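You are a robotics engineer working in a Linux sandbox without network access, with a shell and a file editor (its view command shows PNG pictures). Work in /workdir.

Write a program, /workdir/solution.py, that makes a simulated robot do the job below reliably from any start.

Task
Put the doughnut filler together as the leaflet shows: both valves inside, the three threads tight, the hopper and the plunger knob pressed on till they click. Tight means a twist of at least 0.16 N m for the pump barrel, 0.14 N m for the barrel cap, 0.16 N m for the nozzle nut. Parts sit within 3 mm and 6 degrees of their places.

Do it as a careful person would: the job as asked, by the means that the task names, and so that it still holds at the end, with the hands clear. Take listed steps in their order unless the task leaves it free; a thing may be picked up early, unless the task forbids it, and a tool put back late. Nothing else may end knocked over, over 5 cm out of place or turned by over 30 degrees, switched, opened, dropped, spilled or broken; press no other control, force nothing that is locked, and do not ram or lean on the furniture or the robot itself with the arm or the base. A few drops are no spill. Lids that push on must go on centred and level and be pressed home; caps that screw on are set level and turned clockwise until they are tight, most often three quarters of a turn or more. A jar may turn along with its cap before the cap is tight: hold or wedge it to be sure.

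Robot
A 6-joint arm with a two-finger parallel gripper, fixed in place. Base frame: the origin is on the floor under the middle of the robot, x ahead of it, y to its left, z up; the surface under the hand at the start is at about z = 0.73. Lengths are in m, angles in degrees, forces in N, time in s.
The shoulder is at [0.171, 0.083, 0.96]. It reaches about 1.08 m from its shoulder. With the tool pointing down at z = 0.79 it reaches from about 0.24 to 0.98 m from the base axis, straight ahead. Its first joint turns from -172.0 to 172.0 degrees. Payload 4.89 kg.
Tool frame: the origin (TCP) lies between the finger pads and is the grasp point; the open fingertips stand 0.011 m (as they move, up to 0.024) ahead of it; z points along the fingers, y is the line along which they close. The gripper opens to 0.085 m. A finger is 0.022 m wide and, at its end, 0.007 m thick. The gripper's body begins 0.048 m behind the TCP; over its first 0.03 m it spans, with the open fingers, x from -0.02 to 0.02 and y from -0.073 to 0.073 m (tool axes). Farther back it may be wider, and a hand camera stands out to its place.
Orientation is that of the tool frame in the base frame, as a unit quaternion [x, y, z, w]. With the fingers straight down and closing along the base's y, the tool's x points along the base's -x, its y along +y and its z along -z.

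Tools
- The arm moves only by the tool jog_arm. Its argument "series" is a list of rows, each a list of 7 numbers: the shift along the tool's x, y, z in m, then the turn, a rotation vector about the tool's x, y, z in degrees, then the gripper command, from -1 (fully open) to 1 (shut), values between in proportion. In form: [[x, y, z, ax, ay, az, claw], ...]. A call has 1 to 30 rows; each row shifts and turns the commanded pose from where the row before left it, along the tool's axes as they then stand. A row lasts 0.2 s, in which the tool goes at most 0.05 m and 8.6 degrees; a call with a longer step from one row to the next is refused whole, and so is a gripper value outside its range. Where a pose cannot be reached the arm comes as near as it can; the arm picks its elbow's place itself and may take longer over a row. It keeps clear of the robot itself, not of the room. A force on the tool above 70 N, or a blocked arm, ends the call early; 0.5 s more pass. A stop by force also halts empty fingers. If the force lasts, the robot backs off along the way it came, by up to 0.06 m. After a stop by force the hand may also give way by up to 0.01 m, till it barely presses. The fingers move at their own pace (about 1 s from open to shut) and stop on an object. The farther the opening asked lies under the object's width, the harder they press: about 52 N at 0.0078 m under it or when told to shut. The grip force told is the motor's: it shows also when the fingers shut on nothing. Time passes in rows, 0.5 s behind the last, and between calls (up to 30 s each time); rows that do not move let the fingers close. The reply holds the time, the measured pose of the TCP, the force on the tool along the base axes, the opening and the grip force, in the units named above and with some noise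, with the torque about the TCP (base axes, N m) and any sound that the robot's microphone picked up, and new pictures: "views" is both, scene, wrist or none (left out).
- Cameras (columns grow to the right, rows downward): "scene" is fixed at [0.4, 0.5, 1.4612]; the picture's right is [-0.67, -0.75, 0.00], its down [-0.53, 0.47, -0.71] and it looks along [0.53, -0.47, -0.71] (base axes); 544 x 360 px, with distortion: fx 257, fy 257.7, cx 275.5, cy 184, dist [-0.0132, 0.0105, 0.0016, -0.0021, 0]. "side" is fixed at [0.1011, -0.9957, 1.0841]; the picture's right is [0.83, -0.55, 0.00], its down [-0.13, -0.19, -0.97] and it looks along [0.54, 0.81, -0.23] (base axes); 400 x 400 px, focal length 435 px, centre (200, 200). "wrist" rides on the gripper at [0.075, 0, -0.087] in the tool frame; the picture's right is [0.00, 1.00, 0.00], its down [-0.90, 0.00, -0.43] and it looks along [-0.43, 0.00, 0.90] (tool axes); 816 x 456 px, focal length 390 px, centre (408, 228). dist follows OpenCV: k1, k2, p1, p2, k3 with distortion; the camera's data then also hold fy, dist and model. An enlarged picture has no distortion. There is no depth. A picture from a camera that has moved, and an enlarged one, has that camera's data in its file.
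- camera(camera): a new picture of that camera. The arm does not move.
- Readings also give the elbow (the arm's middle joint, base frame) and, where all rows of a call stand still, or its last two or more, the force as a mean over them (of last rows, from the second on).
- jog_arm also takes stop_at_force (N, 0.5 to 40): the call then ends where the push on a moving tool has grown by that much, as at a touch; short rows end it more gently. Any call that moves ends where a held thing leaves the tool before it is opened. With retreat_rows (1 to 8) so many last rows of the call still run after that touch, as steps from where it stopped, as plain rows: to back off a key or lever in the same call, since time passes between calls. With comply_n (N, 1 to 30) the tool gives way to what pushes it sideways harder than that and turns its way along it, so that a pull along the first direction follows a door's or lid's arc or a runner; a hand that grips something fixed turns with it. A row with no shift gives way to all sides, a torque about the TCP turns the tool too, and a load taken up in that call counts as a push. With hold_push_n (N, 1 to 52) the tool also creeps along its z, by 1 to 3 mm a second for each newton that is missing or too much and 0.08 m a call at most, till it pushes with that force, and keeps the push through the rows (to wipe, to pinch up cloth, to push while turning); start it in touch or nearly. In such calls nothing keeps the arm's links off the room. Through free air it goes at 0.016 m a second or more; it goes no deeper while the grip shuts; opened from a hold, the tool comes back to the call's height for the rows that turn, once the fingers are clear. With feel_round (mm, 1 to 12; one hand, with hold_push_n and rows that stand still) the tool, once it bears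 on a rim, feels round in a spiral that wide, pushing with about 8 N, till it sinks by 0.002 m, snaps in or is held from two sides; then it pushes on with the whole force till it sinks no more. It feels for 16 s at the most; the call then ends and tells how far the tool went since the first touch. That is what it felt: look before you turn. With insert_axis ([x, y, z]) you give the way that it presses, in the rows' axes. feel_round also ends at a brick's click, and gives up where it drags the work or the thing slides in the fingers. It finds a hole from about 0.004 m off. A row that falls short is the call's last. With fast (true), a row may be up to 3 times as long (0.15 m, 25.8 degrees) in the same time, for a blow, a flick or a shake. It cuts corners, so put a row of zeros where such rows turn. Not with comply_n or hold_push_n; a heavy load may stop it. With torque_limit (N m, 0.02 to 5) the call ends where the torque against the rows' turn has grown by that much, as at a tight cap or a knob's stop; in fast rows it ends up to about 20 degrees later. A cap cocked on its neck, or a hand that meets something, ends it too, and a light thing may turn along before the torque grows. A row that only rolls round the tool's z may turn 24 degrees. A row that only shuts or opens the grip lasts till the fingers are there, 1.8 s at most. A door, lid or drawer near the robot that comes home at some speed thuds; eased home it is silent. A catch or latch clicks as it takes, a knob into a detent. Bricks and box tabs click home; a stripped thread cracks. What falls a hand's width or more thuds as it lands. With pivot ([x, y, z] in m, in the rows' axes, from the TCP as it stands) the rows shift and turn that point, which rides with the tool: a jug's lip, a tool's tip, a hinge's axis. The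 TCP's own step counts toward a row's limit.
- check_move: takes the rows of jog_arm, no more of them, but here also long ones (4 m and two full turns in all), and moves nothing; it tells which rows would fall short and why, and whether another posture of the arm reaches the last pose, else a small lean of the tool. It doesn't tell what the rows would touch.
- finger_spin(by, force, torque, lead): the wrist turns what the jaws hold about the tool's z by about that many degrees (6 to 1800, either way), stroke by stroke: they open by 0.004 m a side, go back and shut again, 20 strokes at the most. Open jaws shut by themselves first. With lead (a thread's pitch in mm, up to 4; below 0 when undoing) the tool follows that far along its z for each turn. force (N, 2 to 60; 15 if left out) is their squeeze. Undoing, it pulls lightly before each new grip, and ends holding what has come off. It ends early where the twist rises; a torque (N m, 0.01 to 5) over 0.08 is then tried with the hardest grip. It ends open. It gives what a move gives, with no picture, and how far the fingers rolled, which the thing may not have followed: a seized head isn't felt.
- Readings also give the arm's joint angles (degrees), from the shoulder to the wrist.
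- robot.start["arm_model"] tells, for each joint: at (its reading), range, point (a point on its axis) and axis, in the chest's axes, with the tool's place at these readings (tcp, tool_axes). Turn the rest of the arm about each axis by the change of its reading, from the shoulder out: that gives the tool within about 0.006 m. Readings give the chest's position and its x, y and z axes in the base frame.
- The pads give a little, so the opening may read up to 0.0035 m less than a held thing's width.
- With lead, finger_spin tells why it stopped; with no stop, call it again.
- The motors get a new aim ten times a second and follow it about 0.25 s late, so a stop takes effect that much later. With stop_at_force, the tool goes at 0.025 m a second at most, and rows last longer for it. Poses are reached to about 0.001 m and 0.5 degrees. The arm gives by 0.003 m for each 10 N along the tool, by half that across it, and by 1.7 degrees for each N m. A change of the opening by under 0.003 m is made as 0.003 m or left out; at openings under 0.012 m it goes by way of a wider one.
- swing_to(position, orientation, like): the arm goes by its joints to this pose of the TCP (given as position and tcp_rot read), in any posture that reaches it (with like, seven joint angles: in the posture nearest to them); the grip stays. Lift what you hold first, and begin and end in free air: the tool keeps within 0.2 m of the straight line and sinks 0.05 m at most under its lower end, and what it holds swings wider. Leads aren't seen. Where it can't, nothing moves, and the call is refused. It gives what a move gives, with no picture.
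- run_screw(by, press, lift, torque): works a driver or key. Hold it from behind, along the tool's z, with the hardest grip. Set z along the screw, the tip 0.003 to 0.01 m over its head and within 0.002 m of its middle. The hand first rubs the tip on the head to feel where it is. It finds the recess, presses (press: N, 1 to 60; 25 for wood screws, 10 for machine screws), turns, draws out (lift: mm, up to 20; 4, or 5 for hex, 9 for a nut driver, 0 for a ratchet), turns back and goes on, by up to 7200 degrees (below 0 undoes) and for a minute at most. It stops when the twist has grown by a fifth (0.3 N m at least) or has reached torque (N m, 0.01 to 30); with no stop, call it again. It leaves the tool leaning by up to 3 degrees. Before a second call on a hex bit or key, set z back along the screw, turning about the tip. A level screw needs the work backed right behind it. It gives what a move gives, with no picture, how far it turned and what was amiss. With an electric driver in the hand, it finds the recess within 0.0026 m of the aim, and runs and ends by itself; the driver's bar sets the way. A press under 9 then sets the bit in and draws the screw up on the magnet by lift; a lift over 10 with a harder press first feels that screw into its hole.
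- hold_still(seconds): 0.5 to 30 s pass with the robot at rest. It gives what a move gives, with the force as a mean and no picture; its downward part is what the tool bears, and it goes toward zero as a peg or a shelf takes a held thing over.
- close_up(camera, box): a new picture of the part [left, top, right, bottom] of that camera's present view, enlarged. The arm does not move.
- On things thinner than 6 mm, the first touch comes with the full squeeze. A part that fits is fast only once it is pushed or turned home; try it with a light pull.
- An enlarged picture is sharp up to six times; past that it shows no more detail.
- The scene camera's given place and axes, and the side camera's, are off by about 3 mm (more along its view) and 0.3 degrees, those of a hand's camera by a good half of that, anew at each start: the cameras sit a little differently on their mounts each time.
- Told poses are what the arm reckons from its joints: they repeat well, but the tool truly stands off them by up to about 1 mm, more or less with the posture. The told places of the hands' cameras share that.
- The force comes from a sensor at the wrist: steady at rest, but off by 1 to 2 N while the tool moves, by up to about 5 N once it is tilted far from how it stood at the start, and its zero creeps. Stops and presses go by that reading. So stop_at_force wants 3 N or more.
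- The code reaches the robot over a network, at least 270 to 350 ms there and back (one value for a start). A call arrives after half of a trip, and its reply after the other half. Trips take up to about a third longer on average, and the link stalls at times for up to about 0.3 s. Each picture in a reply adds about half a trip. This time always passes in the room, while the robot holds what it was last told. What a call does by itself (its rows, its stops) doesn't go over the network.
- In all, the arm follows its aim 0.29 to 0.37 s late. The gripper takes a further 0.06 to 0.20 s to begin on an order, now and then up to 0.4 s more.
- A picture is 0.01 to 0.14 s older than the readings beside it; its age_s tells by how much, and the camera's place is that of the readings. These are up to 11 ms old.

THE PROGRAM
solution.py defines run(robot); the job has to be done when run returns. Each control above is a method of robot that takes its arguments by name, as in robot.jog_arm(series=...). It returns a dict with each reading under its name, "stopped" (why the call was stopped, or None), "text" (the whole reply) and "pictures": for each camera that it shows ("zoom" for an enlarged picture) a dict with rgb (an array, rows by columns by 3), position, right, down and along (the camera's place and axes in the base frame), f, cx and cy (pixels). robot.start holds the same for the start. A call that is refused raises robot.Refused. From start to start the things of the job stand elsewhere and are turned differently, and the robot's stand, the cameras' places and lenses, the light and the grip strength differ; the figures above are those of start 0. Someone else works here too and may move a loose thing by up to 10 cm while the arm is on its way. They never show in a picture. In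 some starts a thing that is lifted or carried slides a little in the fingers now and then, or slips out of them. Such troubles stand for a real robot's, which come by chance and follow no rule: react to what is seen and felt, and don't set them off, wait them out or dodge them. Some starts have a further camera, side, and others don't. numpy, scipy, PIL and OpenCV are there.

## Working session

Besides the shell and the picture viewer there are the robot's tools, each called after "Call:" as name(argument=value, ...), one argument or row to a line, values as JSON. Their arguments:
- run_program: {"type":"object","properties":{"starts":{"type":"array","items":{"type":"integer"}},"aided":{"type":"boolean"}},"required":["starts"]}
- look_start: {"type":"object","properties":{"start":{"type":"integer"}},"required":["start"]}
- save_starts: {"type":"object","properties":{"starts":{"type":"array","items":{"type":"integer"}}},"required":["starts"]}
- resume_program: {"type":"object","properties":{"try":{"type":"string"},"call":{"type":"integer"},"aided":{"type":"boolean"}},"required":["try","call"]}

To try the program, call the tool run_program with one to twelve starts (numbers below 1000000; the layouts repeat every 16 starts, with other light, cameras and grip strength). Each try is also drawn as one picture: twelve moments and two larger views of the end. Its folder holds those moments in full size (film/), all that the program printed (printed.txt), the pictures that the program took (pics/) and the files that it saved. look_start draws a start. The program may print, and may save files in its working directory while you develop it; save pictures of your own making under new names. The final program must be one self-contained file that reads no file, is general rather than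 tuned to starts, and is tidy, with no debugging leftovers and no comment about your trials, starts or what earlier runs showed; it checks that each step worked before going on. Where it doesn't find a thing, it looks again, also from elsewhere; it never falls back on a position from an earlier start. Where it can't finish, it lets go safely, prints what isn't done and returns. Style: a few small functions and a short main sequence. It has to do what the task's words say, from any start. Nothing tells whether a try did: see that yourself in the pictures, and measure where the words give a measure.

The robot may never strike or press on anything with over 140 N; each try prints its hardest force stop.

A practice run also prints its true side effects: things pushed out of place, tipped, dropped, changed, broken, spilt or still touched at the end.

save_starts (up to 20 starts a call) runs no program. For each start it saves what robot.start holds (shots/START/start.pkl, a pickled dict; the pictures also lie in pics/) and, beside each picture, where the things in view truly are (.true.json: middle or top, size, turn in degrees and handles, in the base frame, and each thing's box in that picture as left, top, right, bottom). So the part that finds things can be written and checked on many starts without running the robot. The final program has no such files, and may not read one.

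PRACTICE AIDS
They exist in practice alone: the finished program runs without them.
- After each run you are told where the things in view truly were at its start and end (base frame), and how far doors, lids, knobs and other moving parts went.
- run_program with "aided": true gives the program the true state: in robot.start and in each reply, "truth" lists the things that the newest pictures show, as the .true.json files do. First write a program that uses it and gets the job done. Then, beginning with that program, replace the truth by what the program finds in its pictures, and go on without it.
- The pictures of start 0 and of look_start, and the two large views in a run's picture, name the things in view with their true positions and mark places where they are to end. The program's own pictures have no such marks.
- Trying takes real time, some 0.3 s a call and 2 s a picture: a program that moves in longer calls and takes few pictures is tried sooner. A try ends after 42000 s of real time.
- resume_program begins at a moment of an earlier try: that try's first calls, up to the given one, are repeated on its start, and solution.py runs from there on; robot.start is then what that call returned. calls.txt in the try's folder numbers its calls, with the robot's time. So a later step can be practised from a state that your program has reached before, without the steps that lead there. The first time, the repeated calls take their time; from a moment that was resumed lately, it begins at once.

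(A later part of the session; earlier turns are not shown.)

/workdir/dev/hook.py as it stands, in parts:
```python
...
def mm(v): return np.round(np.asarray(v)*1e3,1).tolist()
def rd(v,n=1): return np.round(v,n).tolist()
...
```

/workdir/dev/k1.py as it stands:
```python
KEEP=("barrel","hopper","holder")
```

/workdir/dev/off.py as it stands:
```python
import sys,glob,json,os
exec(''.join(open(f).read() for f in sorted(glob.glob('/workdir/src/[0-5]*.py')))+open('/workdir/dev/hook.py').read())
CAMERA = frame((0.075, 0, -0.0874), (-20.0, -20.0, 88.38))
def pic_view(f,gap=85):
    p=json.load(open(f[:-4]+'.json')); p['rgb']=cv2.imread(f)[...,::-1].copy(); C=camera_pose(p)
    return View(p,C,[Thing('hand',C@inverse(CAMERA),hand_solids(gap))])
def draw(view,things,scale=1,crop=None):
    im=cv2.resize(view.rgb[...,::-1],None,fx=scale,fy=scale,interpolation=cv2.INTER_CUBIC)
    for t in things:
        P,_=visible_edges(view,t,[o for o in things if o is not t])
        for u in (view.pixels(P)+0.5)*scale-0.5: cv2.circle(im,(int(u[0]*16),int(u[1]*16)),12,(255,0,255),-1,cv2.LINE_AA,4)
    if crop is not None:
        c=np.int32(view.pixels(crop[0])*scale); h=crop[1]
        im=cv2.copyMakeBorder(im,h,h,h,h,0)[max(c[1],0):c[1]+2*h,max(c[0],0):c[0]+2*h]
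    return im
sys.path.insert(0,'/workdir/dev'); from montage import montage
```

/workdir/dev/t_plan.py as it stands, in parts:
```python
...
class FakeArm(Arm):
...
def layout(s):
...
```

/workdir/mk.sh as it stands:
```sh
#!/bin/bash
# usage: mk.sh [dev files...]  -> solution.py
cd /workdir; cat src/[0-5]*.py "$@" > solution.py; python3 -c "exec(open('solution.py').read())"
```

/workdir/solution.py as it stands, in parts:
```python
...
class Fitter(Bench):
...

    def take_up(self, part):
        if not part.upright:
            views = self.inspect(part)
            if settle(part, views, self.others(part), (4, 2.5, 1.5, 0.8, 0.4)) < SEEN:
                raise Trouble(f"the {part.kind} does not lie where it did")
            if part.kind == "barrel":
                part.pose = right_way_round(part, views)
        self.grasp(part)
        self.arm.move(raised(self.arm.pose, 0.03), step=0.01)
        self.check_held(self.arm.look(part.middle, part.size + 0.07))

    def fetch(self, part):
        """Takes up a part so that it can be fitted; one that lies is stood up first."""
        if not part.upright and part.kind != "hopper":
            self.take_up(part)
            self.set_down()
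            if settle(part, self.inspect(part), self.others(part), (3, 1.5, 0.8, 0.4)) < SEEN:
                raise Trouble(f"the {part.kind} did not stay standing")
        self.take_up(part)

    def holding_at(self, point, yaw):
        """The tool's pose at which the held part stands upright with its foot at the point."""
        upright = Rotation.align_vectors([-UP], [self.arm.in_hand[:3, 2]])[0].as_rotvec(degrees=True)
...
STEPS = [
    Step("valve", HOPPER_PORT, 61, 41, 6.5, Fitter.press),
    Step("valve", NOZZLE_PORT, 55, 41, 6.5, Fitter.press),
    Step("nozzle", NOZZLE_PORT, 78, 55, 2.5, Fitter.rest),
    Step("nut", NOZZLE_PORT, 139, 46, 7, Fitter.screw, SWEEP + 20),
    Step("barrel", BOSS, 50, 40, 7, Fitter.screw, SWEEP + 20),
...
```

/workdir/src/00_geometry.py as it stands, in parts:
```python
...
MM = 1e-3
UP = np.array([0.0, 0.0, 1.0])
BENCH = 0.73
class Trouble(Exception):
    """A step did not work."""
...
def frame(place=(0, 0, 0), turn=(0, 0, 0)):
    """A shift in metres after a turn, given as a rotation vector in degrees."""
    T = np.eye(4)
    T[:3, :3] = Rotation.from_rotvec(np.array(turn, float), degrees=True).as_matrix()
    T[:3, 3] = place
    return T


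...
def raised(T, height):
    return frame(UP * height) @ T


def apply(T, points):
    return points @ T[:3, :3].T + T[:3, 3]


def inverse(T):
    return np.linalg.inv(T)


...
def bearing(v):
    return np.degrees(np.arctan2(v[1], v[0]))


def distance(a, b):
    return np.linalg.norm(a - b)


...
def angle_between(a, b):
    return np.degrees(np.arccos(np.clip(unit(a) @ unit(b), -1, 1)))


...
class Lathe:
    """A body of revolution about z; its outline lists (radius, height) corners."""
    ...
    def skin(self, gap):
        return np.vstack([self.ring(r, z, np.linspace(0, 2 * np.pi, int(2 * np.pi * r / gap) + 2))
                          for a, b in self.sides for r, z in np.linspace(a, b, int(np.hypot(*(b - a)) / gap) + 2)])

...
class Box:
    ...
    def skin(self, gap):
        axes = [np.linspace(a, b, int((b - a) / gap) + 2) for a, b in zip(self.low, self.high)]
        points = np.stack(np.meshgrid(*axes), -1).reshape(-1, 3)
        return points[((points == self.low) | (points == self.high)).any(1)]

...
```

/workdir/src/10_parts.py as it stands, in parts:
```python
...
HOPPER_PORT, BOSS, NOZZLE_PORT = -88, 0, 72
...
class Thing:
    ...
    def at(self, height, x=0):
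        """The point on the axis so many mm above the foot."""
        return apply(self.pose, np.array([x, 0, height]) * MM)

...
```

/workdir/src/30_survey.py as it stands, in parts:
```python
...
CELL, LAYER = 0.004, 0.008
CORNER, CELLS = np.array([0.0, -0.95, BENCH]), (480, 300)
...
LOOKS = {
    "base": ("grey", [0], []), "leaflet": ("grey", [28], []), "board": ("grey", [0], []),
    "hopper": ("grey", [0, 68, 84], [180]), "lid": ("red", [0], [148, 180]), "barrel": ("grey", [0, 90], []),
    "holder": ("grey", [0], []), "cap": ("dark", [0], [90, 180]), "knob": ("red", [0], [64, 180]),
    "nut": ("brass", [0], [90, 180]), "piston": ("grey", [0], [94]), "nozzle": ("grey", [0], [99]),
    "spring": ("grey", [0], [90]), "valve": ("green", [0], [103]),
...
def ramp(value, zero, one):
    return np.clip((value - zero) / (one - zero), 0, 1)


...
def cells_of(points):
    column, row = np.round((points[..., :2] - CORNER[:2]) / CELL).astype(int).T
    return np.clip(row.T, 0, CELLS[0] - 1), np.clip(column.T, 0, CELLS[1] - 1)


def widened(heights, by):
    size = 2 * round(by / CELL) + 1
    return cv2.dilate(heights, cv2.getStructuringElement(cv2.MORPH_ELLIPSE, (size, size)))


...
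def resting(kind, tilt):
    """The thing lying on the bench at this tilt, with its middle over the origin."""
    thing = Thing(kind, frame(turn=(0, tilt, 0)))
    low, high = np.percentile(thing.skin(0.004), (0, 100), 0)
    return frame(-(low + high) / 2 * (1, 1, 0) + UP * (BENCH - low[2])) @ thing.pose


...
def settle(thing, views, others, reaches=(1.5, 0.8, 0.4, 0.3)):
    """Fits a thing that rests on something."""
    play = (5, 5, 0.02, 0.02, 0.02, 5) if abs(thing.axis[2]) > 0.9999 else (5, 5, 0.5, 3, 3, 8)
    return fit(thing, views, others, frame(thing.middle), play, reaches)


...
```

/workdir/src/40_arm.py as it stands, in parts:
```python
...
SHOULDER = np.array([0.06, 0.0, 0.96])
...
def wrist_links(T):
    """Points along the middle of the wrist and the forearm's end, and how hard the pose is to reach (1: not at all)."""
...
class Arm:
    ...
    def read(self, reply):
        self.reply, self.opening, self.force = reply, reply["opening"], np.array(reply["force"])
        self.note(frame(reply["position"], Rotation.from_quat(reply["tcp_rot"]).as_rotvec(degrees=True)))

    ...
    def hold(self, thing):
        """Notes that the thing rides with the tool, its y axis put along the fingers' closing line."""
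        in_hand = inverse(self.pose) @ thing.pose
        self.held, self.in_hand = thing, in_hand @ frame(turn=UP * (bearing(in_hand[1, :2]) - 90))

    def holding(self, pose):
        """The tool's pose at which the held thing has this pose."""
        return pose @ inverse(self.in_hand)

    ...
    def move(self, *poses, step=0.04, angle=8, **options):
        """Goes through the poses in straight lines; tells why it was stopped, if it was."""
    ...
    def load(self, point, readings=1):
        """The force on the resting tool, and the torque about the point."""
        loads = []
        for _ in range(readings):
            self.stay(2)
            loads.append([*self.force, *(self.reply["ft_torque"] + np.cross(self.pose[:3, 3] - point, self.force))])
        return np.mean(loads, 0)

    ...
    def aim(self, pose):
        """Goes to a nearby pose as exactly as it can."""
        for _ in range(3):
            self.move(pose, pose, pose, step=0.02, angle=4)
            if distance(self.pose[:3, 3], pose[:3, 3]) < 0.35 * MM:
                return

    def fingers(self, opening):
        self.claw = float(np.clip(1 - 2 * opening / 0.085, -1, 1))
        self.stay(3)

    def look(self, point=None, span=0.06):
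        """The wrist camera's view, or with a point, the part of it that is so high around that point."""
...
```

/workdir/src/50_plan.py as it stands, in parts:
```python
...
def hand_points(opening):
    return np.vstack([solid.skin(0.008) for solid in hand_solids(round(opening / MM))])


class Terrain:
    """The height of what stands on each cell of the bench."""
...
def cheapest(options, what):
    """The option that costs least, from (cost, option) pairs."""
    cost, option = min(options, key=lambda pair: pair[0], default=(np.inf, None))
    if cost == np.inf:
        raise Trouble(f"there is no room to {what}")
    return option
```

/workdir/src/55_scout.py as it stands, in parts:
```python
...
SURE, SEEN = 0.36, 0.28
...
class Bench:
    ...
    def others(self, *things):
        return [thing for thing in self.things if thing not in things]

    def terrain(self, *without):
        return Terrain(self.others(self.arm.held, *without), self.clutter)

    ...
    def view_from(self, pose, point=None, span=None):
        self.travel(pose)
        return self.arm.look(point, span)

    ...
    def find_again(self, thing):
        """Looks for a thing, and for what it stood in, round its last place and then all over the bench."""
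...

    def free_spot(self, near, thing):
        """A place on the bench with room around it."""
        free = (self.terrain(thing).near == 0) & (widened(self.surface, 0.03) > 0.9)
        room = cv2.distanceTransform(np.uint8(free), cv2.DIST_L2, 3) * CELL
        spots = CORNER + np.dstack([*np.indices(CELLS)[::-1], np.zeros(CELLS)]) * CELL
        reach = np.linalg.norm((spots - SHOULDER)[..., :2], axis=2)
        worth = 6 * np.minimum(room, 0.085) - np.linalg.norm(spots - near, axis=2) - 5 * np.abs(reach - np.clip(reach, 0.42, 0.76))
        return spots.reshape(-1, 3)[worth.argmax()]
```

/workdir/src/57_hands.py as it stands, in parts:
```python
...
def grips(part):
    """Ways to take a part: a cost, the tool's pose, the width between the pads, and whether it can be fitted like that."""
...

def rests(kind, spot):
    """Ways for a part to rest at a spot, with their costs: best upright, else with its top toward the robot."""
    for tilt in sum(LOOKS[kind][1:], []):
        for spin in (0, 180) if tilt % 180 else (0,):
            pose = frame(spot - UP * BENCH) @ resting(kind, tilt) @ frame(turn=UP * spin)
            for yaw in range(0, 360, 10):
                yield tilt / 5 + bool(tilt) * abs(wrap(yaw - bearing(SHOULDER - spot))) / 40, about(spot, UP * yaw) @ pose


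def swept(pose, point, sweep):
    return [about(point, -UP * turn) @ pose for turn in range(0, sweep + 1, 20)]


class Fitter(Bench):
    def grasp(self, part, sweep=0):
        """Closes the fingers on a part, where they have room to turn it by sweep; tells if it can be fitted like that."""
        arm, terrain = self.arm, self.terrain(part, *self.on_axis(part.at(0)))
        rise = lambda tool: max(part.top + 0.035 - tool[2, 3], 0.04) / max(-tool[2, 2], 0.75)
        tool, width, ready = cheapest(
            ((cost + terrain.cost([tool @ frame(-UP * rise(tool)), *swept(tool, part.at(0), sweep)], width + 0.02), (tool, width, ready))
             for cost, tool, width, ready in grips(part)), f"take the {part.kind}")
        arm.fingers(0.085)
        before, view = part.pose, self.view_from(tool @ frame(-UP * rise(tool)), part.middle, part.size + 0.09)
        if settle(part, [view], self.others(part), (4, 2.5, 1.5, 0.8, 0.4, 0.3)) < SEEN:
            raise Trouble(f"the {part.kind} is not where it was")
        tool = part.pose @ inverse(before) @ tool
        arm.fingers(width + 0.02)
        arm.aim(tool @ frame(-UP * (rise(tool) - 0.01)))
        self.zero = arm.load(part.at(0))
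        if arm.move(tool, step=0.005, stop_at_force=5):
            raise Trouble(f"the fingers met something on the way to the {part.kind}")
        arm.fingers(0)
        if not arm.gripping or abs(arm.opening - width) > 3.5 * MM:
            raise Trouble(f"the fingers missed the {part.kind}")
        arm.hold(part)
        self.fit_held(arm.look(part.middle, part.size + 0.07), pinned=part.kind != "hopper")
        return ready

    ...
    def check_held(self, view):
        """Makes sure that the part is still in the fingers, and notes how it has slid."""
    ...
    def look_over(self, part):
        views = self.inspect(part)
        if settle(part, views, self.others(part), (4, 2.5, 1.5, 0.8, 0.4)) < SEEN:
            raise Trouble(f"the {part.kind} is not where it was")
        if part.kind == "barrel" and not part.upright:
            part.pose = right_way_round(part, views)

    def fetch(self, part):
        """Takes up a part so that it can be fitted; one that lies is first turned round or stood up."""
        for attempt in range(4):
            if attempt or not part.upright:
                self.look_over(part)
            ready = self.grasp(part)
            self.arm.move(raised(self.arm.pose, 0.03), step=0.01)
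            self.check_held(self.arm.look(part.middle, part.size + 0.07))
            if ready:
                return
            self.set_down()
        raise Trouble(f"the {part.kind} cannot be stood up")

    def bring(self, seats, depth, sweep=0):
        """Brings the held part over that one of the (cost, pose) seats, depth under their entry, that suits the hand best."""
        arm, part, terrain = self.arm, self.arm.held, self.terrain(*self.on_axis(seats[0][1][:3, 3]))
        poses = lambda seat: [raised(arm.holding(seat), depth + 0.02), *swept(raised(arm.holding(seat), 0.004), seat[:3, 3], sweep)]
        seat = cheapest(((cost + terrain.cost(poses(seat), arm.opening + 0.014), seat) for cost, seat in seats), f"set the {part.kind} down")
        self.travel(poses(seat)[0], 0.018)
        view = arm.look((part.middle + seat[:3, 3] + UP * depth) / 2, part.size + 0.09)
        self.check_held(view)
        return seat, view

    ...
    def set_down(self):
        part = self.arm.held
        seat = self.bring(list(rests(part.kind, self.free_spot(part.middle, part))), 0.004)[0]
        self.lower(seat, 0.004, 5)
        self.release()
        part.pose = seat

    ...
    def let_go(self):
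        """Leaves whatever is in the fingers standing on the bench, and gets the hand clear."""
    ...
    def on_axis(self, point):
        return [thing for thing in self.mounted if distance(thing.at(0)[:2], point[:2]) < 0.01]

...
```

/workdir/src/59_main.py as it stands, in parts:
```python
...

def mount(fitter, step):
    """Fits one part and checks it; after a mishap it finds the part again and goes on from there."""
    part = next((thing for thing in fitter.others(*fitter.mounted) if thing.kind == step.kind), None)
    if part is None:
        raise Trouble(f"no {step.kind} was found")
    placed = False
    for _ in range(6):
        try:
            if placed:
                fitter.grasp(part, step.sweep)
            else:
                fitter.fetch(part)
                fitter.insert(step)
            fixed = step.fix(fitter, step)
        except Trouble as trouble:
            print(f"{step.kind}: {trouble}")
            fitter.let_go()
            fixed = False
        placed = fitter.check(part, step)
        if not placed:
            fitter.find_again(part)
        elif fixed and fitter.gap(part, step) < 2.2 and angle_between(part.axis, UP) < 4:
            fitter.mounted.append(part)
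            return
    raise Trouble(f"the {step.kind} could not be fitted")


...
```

```bash
cd /workdir && (timeout 550 python dev/t_plan.py 0 1 2 3 4 5 6 7 > tmp/s1.txt 2>&1 & timeout 550 python dev/t_plan.py 8 9 10 11 12 13 14 15 > tmp/s2.txt 2>&1; wait); cat tmp/s1.txt tmp/s2.txt | sed 's/nut L30\/[0-9.]*>T0\/[0-9.]* | //'
```

```text
0 barr L40/2.3>T0/0.0 | cap L0/0.0>T0/1.9 | hopp L20/1.9>T0/0.0
1 barr L40/1.6>T0/0.0 | hopp L35/2.9>T0/0.0
2 valv L10/0.8>T0/0.0 | barr L110/5.6>T90/19.9 L55/2.3>T0/0.5 | hopp L20/0.8>T0/0.0
3 barr L55/2.2>T0/0.0 | cap L10/0.9>T0/0.2 | hopp L20/0.8>T0/0.0
4 barr L40/2.3>T0/0.3 | hopp L35/2.4>T0/0.0
5 barr L90/4.4>T90/18.0 L90/4.4>T90/18.0 L90/4.4>T90/18.0 L90/4.4>T90/18.0 ***LOOP | hopp ***take
6 barr L90/4.4>T90/19.7 L55/3.4>T0/0.0 | pist L10/0.4>T0/0.0 | hopp L35/3.0>T0/0.0
7 barr L50/2.0>T0/0.5 | cap L0/0.0>T0/1.1 | spri L20/1.7>T0/0.0 | hopp L20/0.8>T0/0.0
8 barr L90/4.4>T90/19.8 L55/2.3>T0/0.5 | pist L10/0.4>T0/0.0 | hopp L20/0.8>T0/0.0
9 barr L40/2.2>T0/0.0 | hopp L45/2.5>T0/0.0
10 barr L90/4.4>T90/18.0 L90/4.4>T90/18.0 L90/4.4>T90/18.0 L90/4.4>T90/18.0 ***LOOP | cap L20/0.8>T0/0.2 | hopp L20/0.8>T0/0.0 | lid L10/0.9>T0/0.0
11 barr L40/2.3>T0/0.0 | pist L10/0.4>T0/0.0 | hopp L75/4.8>T68/13.7 L75/4.8>T68/13.7 L75/4.8>T68/13.7 L75/4.8>T68/13.7 ***LOOP
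12 barr L55/2.4>T0/0.5 | hopp L20/1.4>T0/0.0
13 barr L55/3.6>T0/0.8 | hopp L20/1.4>T0/0.0
14 barr L50/2.3>T0/0.0 | hopp L20/0.8>T0/0.0
15 nozz L10/0.4>T0/0.0 | barr L55/2.4>T0/0.5 | spri L20/1.5>T0/0.0 | hopp L75/4.7>T68/15.9 L20/1.3>T0/0.0
```

```bash
cd /workdir && cat > dev/t_p2.py <<'E'
exec(open('/workdir/dev/t_plan.py').read().split("if __name__")[0])
s=int(sys.argv[1]); kind=sys.argv[2]
f=Fitter.__new__(Fitter); f.arm=FakeArm(); f.things=layout(s); f.mounted=[]; f.clutter=np.zeros(CELLS,np.float32)
f.base=[t for t in f.things if t.kind=='base'][0]
for step in STEPS:
    part=next(t for t in f.others(*f.mounted) if t.kind==step.kind)
    if step.kind==kind: break
    part.pose=frame(f.base.at(step.seat,step.x)); f.mounted.append(part)
print([(t.kind,mm(t.middle),rd(bearing(t.axis))) for t in f.things if t.kind in('leaflet','board',kind)],mm(part.at(0)),mm(part.at(131)))
T=f.terrain(part); own=Terrain([part],f.clutter)
for cost,tool,width,ready in grips(part):
    pts=hand_points(width+0.02); P=apply(tool,pts); L,strain=wrist_links(tool); h=P[:,2]-T.near[cells_of(P)]-BENCH
    body=apply(tool,pts[pts[:,2]<-0.03]); sk=part.skin(0.004)
    print(ready,'lean',rd(angle_between(-part.axis,tool[:3,2]),0),'cam',rd(tool[:3,0]),'strain',rd(strain,2),'hand',mm(h.min()),mm(pts[h.argmin()]),'links',mm(L[:,2]-T.far[cells_of(L)]-0.06-BENCH),'own',mm(np.linalg.norm(body[:,None]-sk,axis=2).min()))
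E
python dev/t_p2.py 5 hopper; python dev/t_p2.py 11 hopper;  python dev/t_p2.py 5 barrel
```

```text
[('hopper', [703.9, -168.0, 770.1], -2.0), ('leaflet', [847.3, -185.2, 863.7], -0.2), ('board', [599.0, 40.7, 737.5], -114.5)] [643.3, -165.9, 745.6] [764.6, -170.1, 794.7]
True lean 20.0 cam [-0.7, 0.0, 0.7] strain 1.0 hand -125.8 [-56.0, 15.0, -120.0] links [-90.9, -17.8, -17.5, 5.9, 221.6] own 32.3
True lean 20.0 cam [-0.7, 0.0, 0.7] strain 1.0 hand -117.8 [-56.0, 15.0, -120.0] links [-90.6, -18.5, -15.6, 30.8, 220.8] own 32.3
True lean 35.0 cam [-0.8, 0.0, 0.5] strain 0.34 hand -64.8 [-56.0, 15.0, -113.0] links [-47.8, 74.5, 110.7, 144.3, 68.0] own 22.1
True lean 35.0 cam [-0.8, 0.0, 0.5] strain 0.55 hand -56.8 [-56.0, 15.0, -113.0] links [-47.5, 73.5, 122.5, 171.5, 68.1] own 22.1
True lean 45.0 cam [-0.9, 0.0, 0.4] strain 0.0 hand -24.2 [-56.0, 15.0, -92.0] links [-26.8, 162.1, 198.2, 231.8, 72.4] own 14.4
True lean 45.0 cam [-0.9, 0.0, 0.4] strain 0.0 hand -21.4 [-56.0, 15.0, -78.0] links [-26.5, 161.2, 202.5, 251.5, 71.4] own 14.4
False lean 75.0 cam [-1.0, 0.0, -0.1] strain 0.0 hand -76.1 [80.7, -16.0, -78.0] links [34.6, 128.3, 24.9, 195.3, 197.9] own 14.6
False lean 75.0 cam [1.0, -0.0, 0.1] strain 0.7 hand -65.8 [-56.0, 15.0, -85.0] links [34.6, 128.3, 24.9, 195.3, 197.9] own 14.6
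False lean 90.0 cam [-0.9, 0.0, -0.4] strain 0.0 hand -94.7 [66.4, -16.0, -78.0] links [17.6, 126.7, 166.2, 166.2, 166.9] own 25.1
False lean 90.0 cam [0.9, -0.0, 0.4] strain 0.68 hand -93.6 [-56.0, 15.0, -78.0] links [17.6, 126.7, 166.2, 166.2, 166.9] own 25.1
False lean 110.0 cam [-0.7, 0.0, -0.7] strain 0.03 hand -118.6 [45.1, -16.0, -78.0] links [112.7, 93.0, 93.0, 93.0, 108.4] own 34.0
False lean 110.0 cam [0.7, -0.0, 0.7] strain 0.69 hand -119.6 [-49.5, 15.0, -78.0] links [112.7, 93.0, 93.0, 93.0, 108.4] own 34.0
False lean 130.0 cam [-0.5, 0.0, -0.9] strain 0.12 hand -145.7 [20.0, -30.2, -48.0] links [82.6, 0.4, 0.4, 0.4, 34.3] own 31.6
[('hopper', [406.0, -110.0, 770.1], 160.0)] [463.1, -130.8, 745.6] [349.0, -89.2, 794.7]
True lean 20.0 cam [0.6, -0.2, 0.7] strain 1.0 hand 47.2 [-11.0, -19.5, 23.9] links [173.3, 191.3, 191.3, 191.3, 187.0] own 32.3
True lean 20.0 cam [0.6, -0.2, 0.7] strain 1.0 hand 47.2 [-11.0, -19.5, 23.9] links [173.3, 123.7, 123.7, 123.7, 133.0] own 32.3
True lean 35.0 cam [0.8, -0.3, 0.5] strain 1.0 hand 47.4 [-11.0, -19.5, 23.9] links [216.4, 187.1, 187.1, 187.1, 183.7] own 22.1
True lean 35.0 cam [0.8, -0.3, 0.5] strain 1.0 hand 47.4 [-11.0, -19.5, 23.9] links [216.4, 167.3, 167.3, 167.3, 167.8] own 22.1
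True lean 45.0 cam [0.9, -0.3, 0.4] strain 1.0 hand 48.1 [-11.0, -19.5, 23.9] links [237.2, 209.8, 209.8, 209.8, 201.8] own 14.4
True lean 45.0 cam [0.9, -0.3, 0.4] strain 1.0 hand 48.1 [-11.0, -19.5, 23.9] links [237.2, 200.7, 200.7, 200.7, 194.6] own 14.4
False lean 75.0 cam [0.9, -0.3, -0.1] strain 0.87 hand 15.3 [11.0, -36.5, 19.0] links [206.2, 227.4, 227.4, 227.4, 215.9] own 14.6
False lean 75.0 cam [-0.9, 0.3, 0.1] strain 0.0 hand 15.3 [-11.0, -36.5, 19.0] links [206.2, 227.4, 227.4, 227.4, 215.9] own 14.6
False lean 90.0 cam [0.9, -0.3, -0.4] strain 0.92 hand 12.9 [11.0, -36.5, 19.0] links [125.1, 235.6, 235.6, 235.6, 222.5] own 25.1
False lean 90.0 cam [-0.9, 0.3, 0.4] strain 0.0 hand 12.9 [-11.0, -36.5, 19.0] links [125.1, 235.6, 235.6, 235.6, 222.5] own 25.1
False lean 110.0 cam [0.7, -0.3, -0.7] strain 0.98 hand -26.6 [102.0, 16.0, -93.7] links [75.7, 157.8, 144.3, 208.8, 208.6] own 34.0
False lean 110.0 cam [-0.7, 0.3, 0.7] strain 0.0 hand 10.9 [-11.0, -36.5, 19.0] links [75.7, 157.8, 144.3, 208.8, 208.6] own 34.0
False lean 130.0 cam [0.4, -0.2, -0.9] strain 1.05 hand -73.8 [102.0, 16.0, -101.5] links [22.5, 94.0, -10.2, -11.0, 170.4] own 31.6
[('barrel', [453.0, -191.0, 749.2], 135.0), ('leaflet', [847.3, -185.2, 863.7], -0.2), ('board', [599.0, 40.7, 737.5], -114.5)] [479.5, -217.5, 749.2] [386.9, -124.9, 749.2]
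False lean 40.0 cam [0.5, -0.5, 0.8] strain 1.12 hand 6.7 [-11.0, -36.5, 19.0] links [122.9, 46.3, 46.3, 46.3, 71.0] own 25.7
False lean 50.0 cam [0.5, -0.5, 0.6] strain 1.12 hand 7.2 [-11.0, -36.5, 19.0] links [154.2, 90.0, 90.0, 90.0, 106.0] own 26.7
False lean 55.0 cam [-0.6, 0.6, -0.6] strain 0.81 hand 7.7 [11.0, -36.5, 19.0] links [167.8, 110.4, 110.4, 110.4, 122.3] own 27.4
False lean 75.0 cam [0.7, -0.7, 0.3] strain 1.12 hand 10.2 [-11.0, -36.5, 19.0] links [205.1, 179.3, 179.3, 179.3, 177.4] own 31.4
False lean 75.0 cam [-0.7, 0.7, -0.3] strain 0.13 hand 10.2 [11.0, -36.5, 19.0] links [205.1, 179.3, 179.3, 179.3, 177.4] own 31.4
False lean 90.0 cam [0.7, -0.7, -0.0] strain 1.12 hand 12.8 [-11.0, -36.5, 19.0] links [213.8, 213.8, 213.8, 213.8, 205.0] own 35.3
False lean 90.0 cam [-0.7, 0.7, 0.0] strain 0.0 hand 12.8 [-11.0, -36.5, 19.0] links [213.8, 213.8, 213.8, 213.8, 205.0] own 35.3
False lean 110.0 cam [0.7, -0.7, -0.3] strain 1.13 hand 9.4 [11.0, -36.5, 19.0] links [137.0, 232.6, 232.6, 232.6, 220.1] own 27.7
False lean 110.0 cam [-0.7, 0.7, 0.3] strain 0.0 hand 9.4 [-11.0, -36.5, 19.0] links [137.0, 232.6, 232.6, 232.6, 220.1] own 27.7
False lean 130.0 cam [0.5, -0.5, -0.6] strain 1.13 hand -38.4 [102.0, -16.0, -78.0] links [15.7, 157.0, 218.5, 218.5, 208.8] own 14.7
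```

View /workdir/runs/017_start21/film.png

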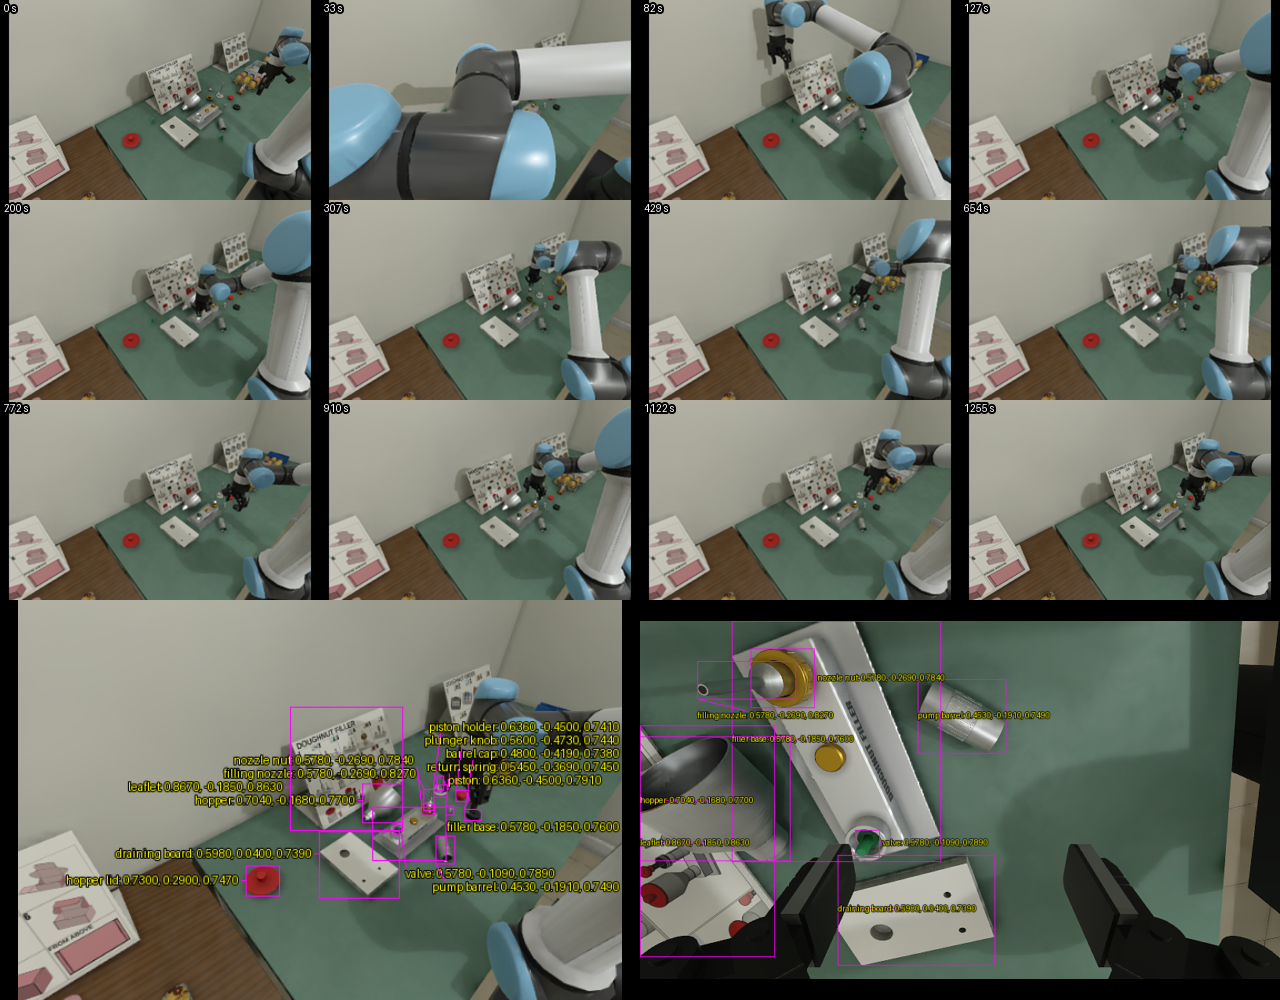

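```bash
cd /workdir && cat > dev/ed.py <<'E'
def sub(f,a,b):
    f=F(f); s=open(f).read(); assert s.count(a)==1,(f,a,s.count(a)); open(f,'w').write(s.replace(a,b))
def between(f,a,b,new):
    f=F(f); s=open(f).read(); i=s.index(a); j=s.index(b,i) if b else len(s); open(f,'w').write(s[:i]+new+s[j:])
def F(f):
    import glob
    return glob.glob(f'/workdir/src/{f}*.py')[0] if isinstance(f,str) and f.isdigit() else f
E
python - <<'E'
exec(open('dev/ed.py').read())
between('57','def rests(','def swept(','''def hover(part, tool):
    """Where the tool waits before it takes the part."""
    return tool @ frame(-UP * max(part.top + 0.035 - tool[2, 3], 0.04) / max(-tool[2, 2], 0.75))


def rated_grips(part, terrain, sweep=0):
    for cost, tool, width, ready in grips(part):
        yield cost + terrain.cost([hover(part, tool), *swept(tool, part.at(0), sweep)], width + 0.02), (tool, width, ready)


def rests(kind, spot, terrain):
    """Ways for a part to rest at a spot, with their costs: best upright, else so that it is easily taken again."""
    for tilt in sum(LOOKS[kind][1:], []):
        for yaw in range(0, 360, 20):
            pose = frame(spot - UP * BENCH, UP * yaw) @ resting(kind, tilt)
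            cost = tilt and tilt / 5 + 2 * min(cost for cost, _ in rated_grips(Thing(kind, pose), terrain))
            yield from ((cost, pose @ frame(turn=UP * spin)) for spin in (0, 190 - 10 * bool(tilt)))


''')
between('57','        arm, terrain = self.arm, self.terrain(part, *self.on_axis(part.at(0)))','        self.zero = arm.load(part.at(0))','''        arm, terrain = self.arm, self.terrain(part, *self.on_axis(part.at(0)))
        tool, width, ready = cheapest(rated_grips(part, terrain, sweep), f"take the {part.kind}")
        arm.fingers(0.085)
        before, view = part.pose, self.view_from(hover(part, tool), part.middle, part.size + 0.09)
        if settle(part, [view], self.others(part), (4, 2.5, 1.5, 0.8, 0.4, 0.3)) < SEEN:
            raise Trouble(f"the {part.kind} is not where it was")
        tool = part.pose @ inverse(before) @ tool
        arm.fingers(width + 0.02)
        arm.aim(hover(part, tool) @ frame(UP * 0.01))
''')
between('57','    def fetch(','    def bring(','''    def take_up(self, part):
        ready = self.grasp(part)
        self.arm.move(raised(self.arm.pose, 0.03), step=0.01)
        self.check_held(self.arm.look(part.middle, part.size + 0.07))
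        return ready

    def fetch(self, part):
        """Takes up a part so that it can be fitted; one that lies is first turned round or stood up."""
        for attempt in range(4):
            if attempt or not part.upright:
                self.look_over(part)
            if self.take_up(part):
                return
            self.set_down()
        raise Trouble(f"the {part.kind} cannot be stood up")

    def hemmed_in(self, part):
        """Whether the finished pump would leave the hand no room to take the part."""
        terrain = Terrain([*self.others(part), Thing("pump", self.base.pose)], self.clutter)
        return min(cost for cost, _ in rated_grips(part, terrain)) > 7

''')
sub('57','''        seat = self.bring(list(rests(part.kind, self.free_spot(part.middle, part))), 0.004)[0]
''','''        seats = [(cost + far, pose) for far, spot in self.free_spots(part) for cost, pose in rests(part.kind, spot, self.terrain())]
        seat = self.bring(seats, 0.004)[0]
''')
between('55','    def free_spot(',None,'''    def free_spots(self, thing):
        """A few places on the bench with room around them, away from the base and not far from the thing, with their costs."""
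        free = (self.terrain(thing).near == 0) & (widened(self.surface, 0.03) > 0.9)
        room = cv2.distanceTransform(np.uint8(free), cv2.DIST_L2, 3) * CELL
        spots = CORNER + np.dstack([*np.indices(CELLS)[::-1], np.zeros(CELLS)]) * CELL
        away = lambda point: np.linalg.norm((spots - point)[..., :2], axis=2)
        costs = (6 * ramp(room, thing.size / 2 + 0.06, 0.02) + 3 * away(thing.middle) + 3 * ramp(away(self.base.at(0)), 0.22, 0.1)
                 + 30 * np.maximum(np.abs(away(SHOULDER) - 0.58) - 0.13, 0))
        costs[room < thing.size / 2 + 0.01] = np.inf
        for _ in range(3):
            spot = spots.reshape(-1, 3)[costs.argmin()]
            yield costs.min(), spot
            costs[away(spot) < 0.08] = np.inf
''')
sub('10','    "ribs":','    "pump": [Lathe([(0, 40), (24, 40), (24, 182), (0, 182)], BOSS), Lathe([(0, 40), (5, 40), (5, 139), (0, 139)], NOZZLE_PORT)],\n    "ribs":')
between('59','def mount(','    placed = False','''def spare(fitter, kind):
    for thing in fitter.others(*fitter.mounted):
        if thing.kind == kind:
            return thing
    raise Trouble(f"no {kind} was found")


def make_room(fitter, part):
    """Moves a part off beforehand if it couldn't be taken later."""
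    for _ in range(4):
        if not fitter.hemmed_in(part):
            return
        try:
            fitter.look_over(part)
            fitter.take_up(part)
            fitter.set_down()
        except Trouble as trouble:
            print(f"{part.kind}: {trouble}")
            fitter.let_go()
            fitter.find_again(part)


def mount(fitter, step):
    """Fits one part and checks it; after a mishap it finds the part again and goes on from there."""
    part = spare(fitter, step.kind)
''')
sub('59','''        for step in STEPS:
            mount''','''        make_room(fitter, spare(fitter, "hopper"))
        for step in STEPS:
            mount''')
between('dev/t_plan.py',"    for step in STEPS:",None,'''    todo=[None]*f.hemmed_in(spare(f,'hopper'))+STEPS
    for step in todo:
        part=spare(f,step.kind if step else 'hopper'); txt=part.kind[:4]; t0=time.time()
        try:
            for _ in range(4):
                c,tool,width,ready=cheapest(((k,(k,*o)) for k,o in rated_grips(part,f.terrain(part))),'take'); ready=ready and step
                f.arm.pose=tool; f.arm.hold(part); f.arm.opening=width; lean=angle_between(-part.axis,tool[:3,2])
                seats=[(0,frame(f.base.at(step.seat,step.x),UP*y)) for y in range(0,360,10)] if ready else [(cost + far, pose) for far, spot in f.free_spots(part) for cost, pose in rests(part.kind, spot, f.terrain())]
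                depth=(step.entry-step.seat)*MM if ready else 0.004; sweep=step.sweep if ready else 0
                terrain=f.terrain(*f.on_axis(seats[0][1][:3,3])); arm=f.arm
                poses = lambda seat: [raised(arm.holding(seat), depth + 0.02), *swept(raised(arm.holding(seat), 0.004), seat[:3, 3], sweep)]
                c2,seat=cheapest(((k:=cost + terrain.cost(poses(seat), arm.opening + 0.014), (k,seat)) for cost, seat in seats),'set')
                d=distance(part.at(0),seat[:3,3]); part.pose=seat; arm.held=None
                if lean>1 or c>1 or c2>1: txt+=f' L{lean:.0f}/{c:.1f}>T{angle_between(UP,part.axis):.0f}/{c2:.1f}'+(f'({d:.2f})' if not ready else '')
                if ready or not step: break
            else: txt+=' ***LOOP'
        except Trouble as e: txt+=' ***'+str(e)[-4:]; f.arm.held=None
        if step: f.mounted.append(part)
        if time.time()-t0>8: txt+=f' {time.time()-t0:.0f}s'
        if len(txt)>4: out.append(txt)
    print(s,' | '.join(out),flush=True)
''')
E
(timeout 550 python dev/t_plan.py 0 1 2 3 4 5 6 7 > tmp/s1.txt 2>&1 & timeout 550 python dev/t_plan.py 8 9 10 11 12 13 14 15 > tmp/s2.txt 2>&1; wait); cat tmp/s1.txt tmp/s2.txt | sed 's/nut L30\/[0-9.]*>T0\/[0-9.]* | //'
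```

```text
Traceback (most recent call last):
  File "/workdir/dev/t_plan.py", line 20, in <module>
    todo=[None]*f.hemmed_in(spare(f,'hopper'))+STEPS
         ~~~~~~^~~~~~~~~~~~~~~~~~~~~~~~~~~~~~~
TypeError: can't multiply sequence by non-int of type 'numpy.bool'
Traceback (most recent call last):
  File "/workdir/dev/t_plan.py", line 20, in <module>
    todo=[None]*f.hemmed_in(spare(f,'hopper'))+STEPS
         ~~~~~~^~~~~~~~~~~~~~~~~~~~~~~~~~~~~~~
TypeError: can't multiply sequence by non-int of type 'numpy.bool'
```

```bash
cd /workdir && sed -i "s/\[None\]\*f.hemmed_in(spare(f,'hopper'))/[None]*int(f.hemmed_in(spare(f,'hopper')))/" dev/t_plan.py && (timeout 550 python dev/t_plan.py 0 1 2 3 4 5 6 7 > tmp/s1.txt 2>&1 & timeout 550 python dev/t_plan.py 8 9 10 11 12 13 14 15 > tmp/s2.txt 2>&1; wait); cat tmp/s1.txt tmp/s2.txt | sed 's/nut L30\/[0-9.]*>T0\/[0-9.]* | //'
```

```text
0 barr L40/2.3>T0/0.1(0.03) | cap L0/0.0>T0/1.9 | hopp L20/1.9>T0/0.0
1 barr L40/1.6>T0/0.1(0.05) | hopp L35/2.9>T0/0.0
2 valv L10/0.8>T0/0.0 | barr L110/5.6>T90/22.4(0.42) L40/1.6>T0/0.0(0.04) | hopp L20/0.8>T0/0.0
3 barr L55/2.2>T0/0.0(0.04) | cap L10/0.9>T0/0.2 | hopp L20/0.8>T0/0.0
4 barr L40/2.3>T0/0.3(0.06) | hopp L35/2.4>T0/0.0
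5 hopp L75/4.8>T68/16.6(0.45) 15s | barr L90/4.4>T90/22.6(0.09) L40/1.8>T0/0.1(0.04) | hopp L20/0.8>T0/0.0
6 barr L90/4.4>T90/21.3(0.03) L40/1.6>T0/0.0(0.04) | pist L10/0.4>T0/0.0 | hopp L35/3.0>T0/0.0
7 barr L50/2.0>T0/0.9(0.20) | cap L0/0.0>T0/1.1 | spri L20/1.7>T0/0.0 | hopp L20/0.8>T0/0.0
8 barr L90/4.4>T90/22.1(0.05) L40/1.9>T0/0.0(0.04) | pist L10/0.4>T0/0.0 | hopp L20/0.8>T0/0.0
9 barr L40/2.2>T0/0.0(0.04) | hopp L45/2.5>T0/0.0
10 barr L90/4.4>T90/23.3(0.31) L40/1.8>T0/0.0(0.04) | cap L20/0.8>T0/0.2 | hopp L20/0.8>T0/0.0 | lid L10/0.9>T0/0.0
11 barr L40/2.3>T0/0.0(0.05) | pist L10/0.4>T0/0.0 | hopp L75/4.8>T68/16.3(0.17) L20/1.0>T0/0.0 15s
12 barr L55/2.4>T0/1.3(0.38) | hopp L20/1.4>T0/0.0
13 barr L55/3.6>T0/1.4(0.26) | hopp L20/1.4>T0/0.0
14 barr L50/2.3>T0/0.1(0.07) | hopp L20/0.8>T0/0.0
15 nozz L10/0.4>T0/0.0 | barr L55/2.4>T0/1.0(0.37) | spri L20/1.5>T0/0.0 | hopp L75/4.7>T68/16.8(0.38) L20/0.9>T0/0.0 14s
```

```bash
cd /workdir && python - <<'E'
exec(open('dev/ed.py').read())
sub('57','for spin in (0, 190 - 10 * bool(tilt)))','for spin in (0, 180))')
E
./mk.sh dev/hook.py dev/dbg.py dev/k1.py; echo 'KEEP=("hopper",)' > dev/k1.py; ./mk.sh dev/hook.py dev/dbg.py dev/k1.py
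```

```text
(no output)
```

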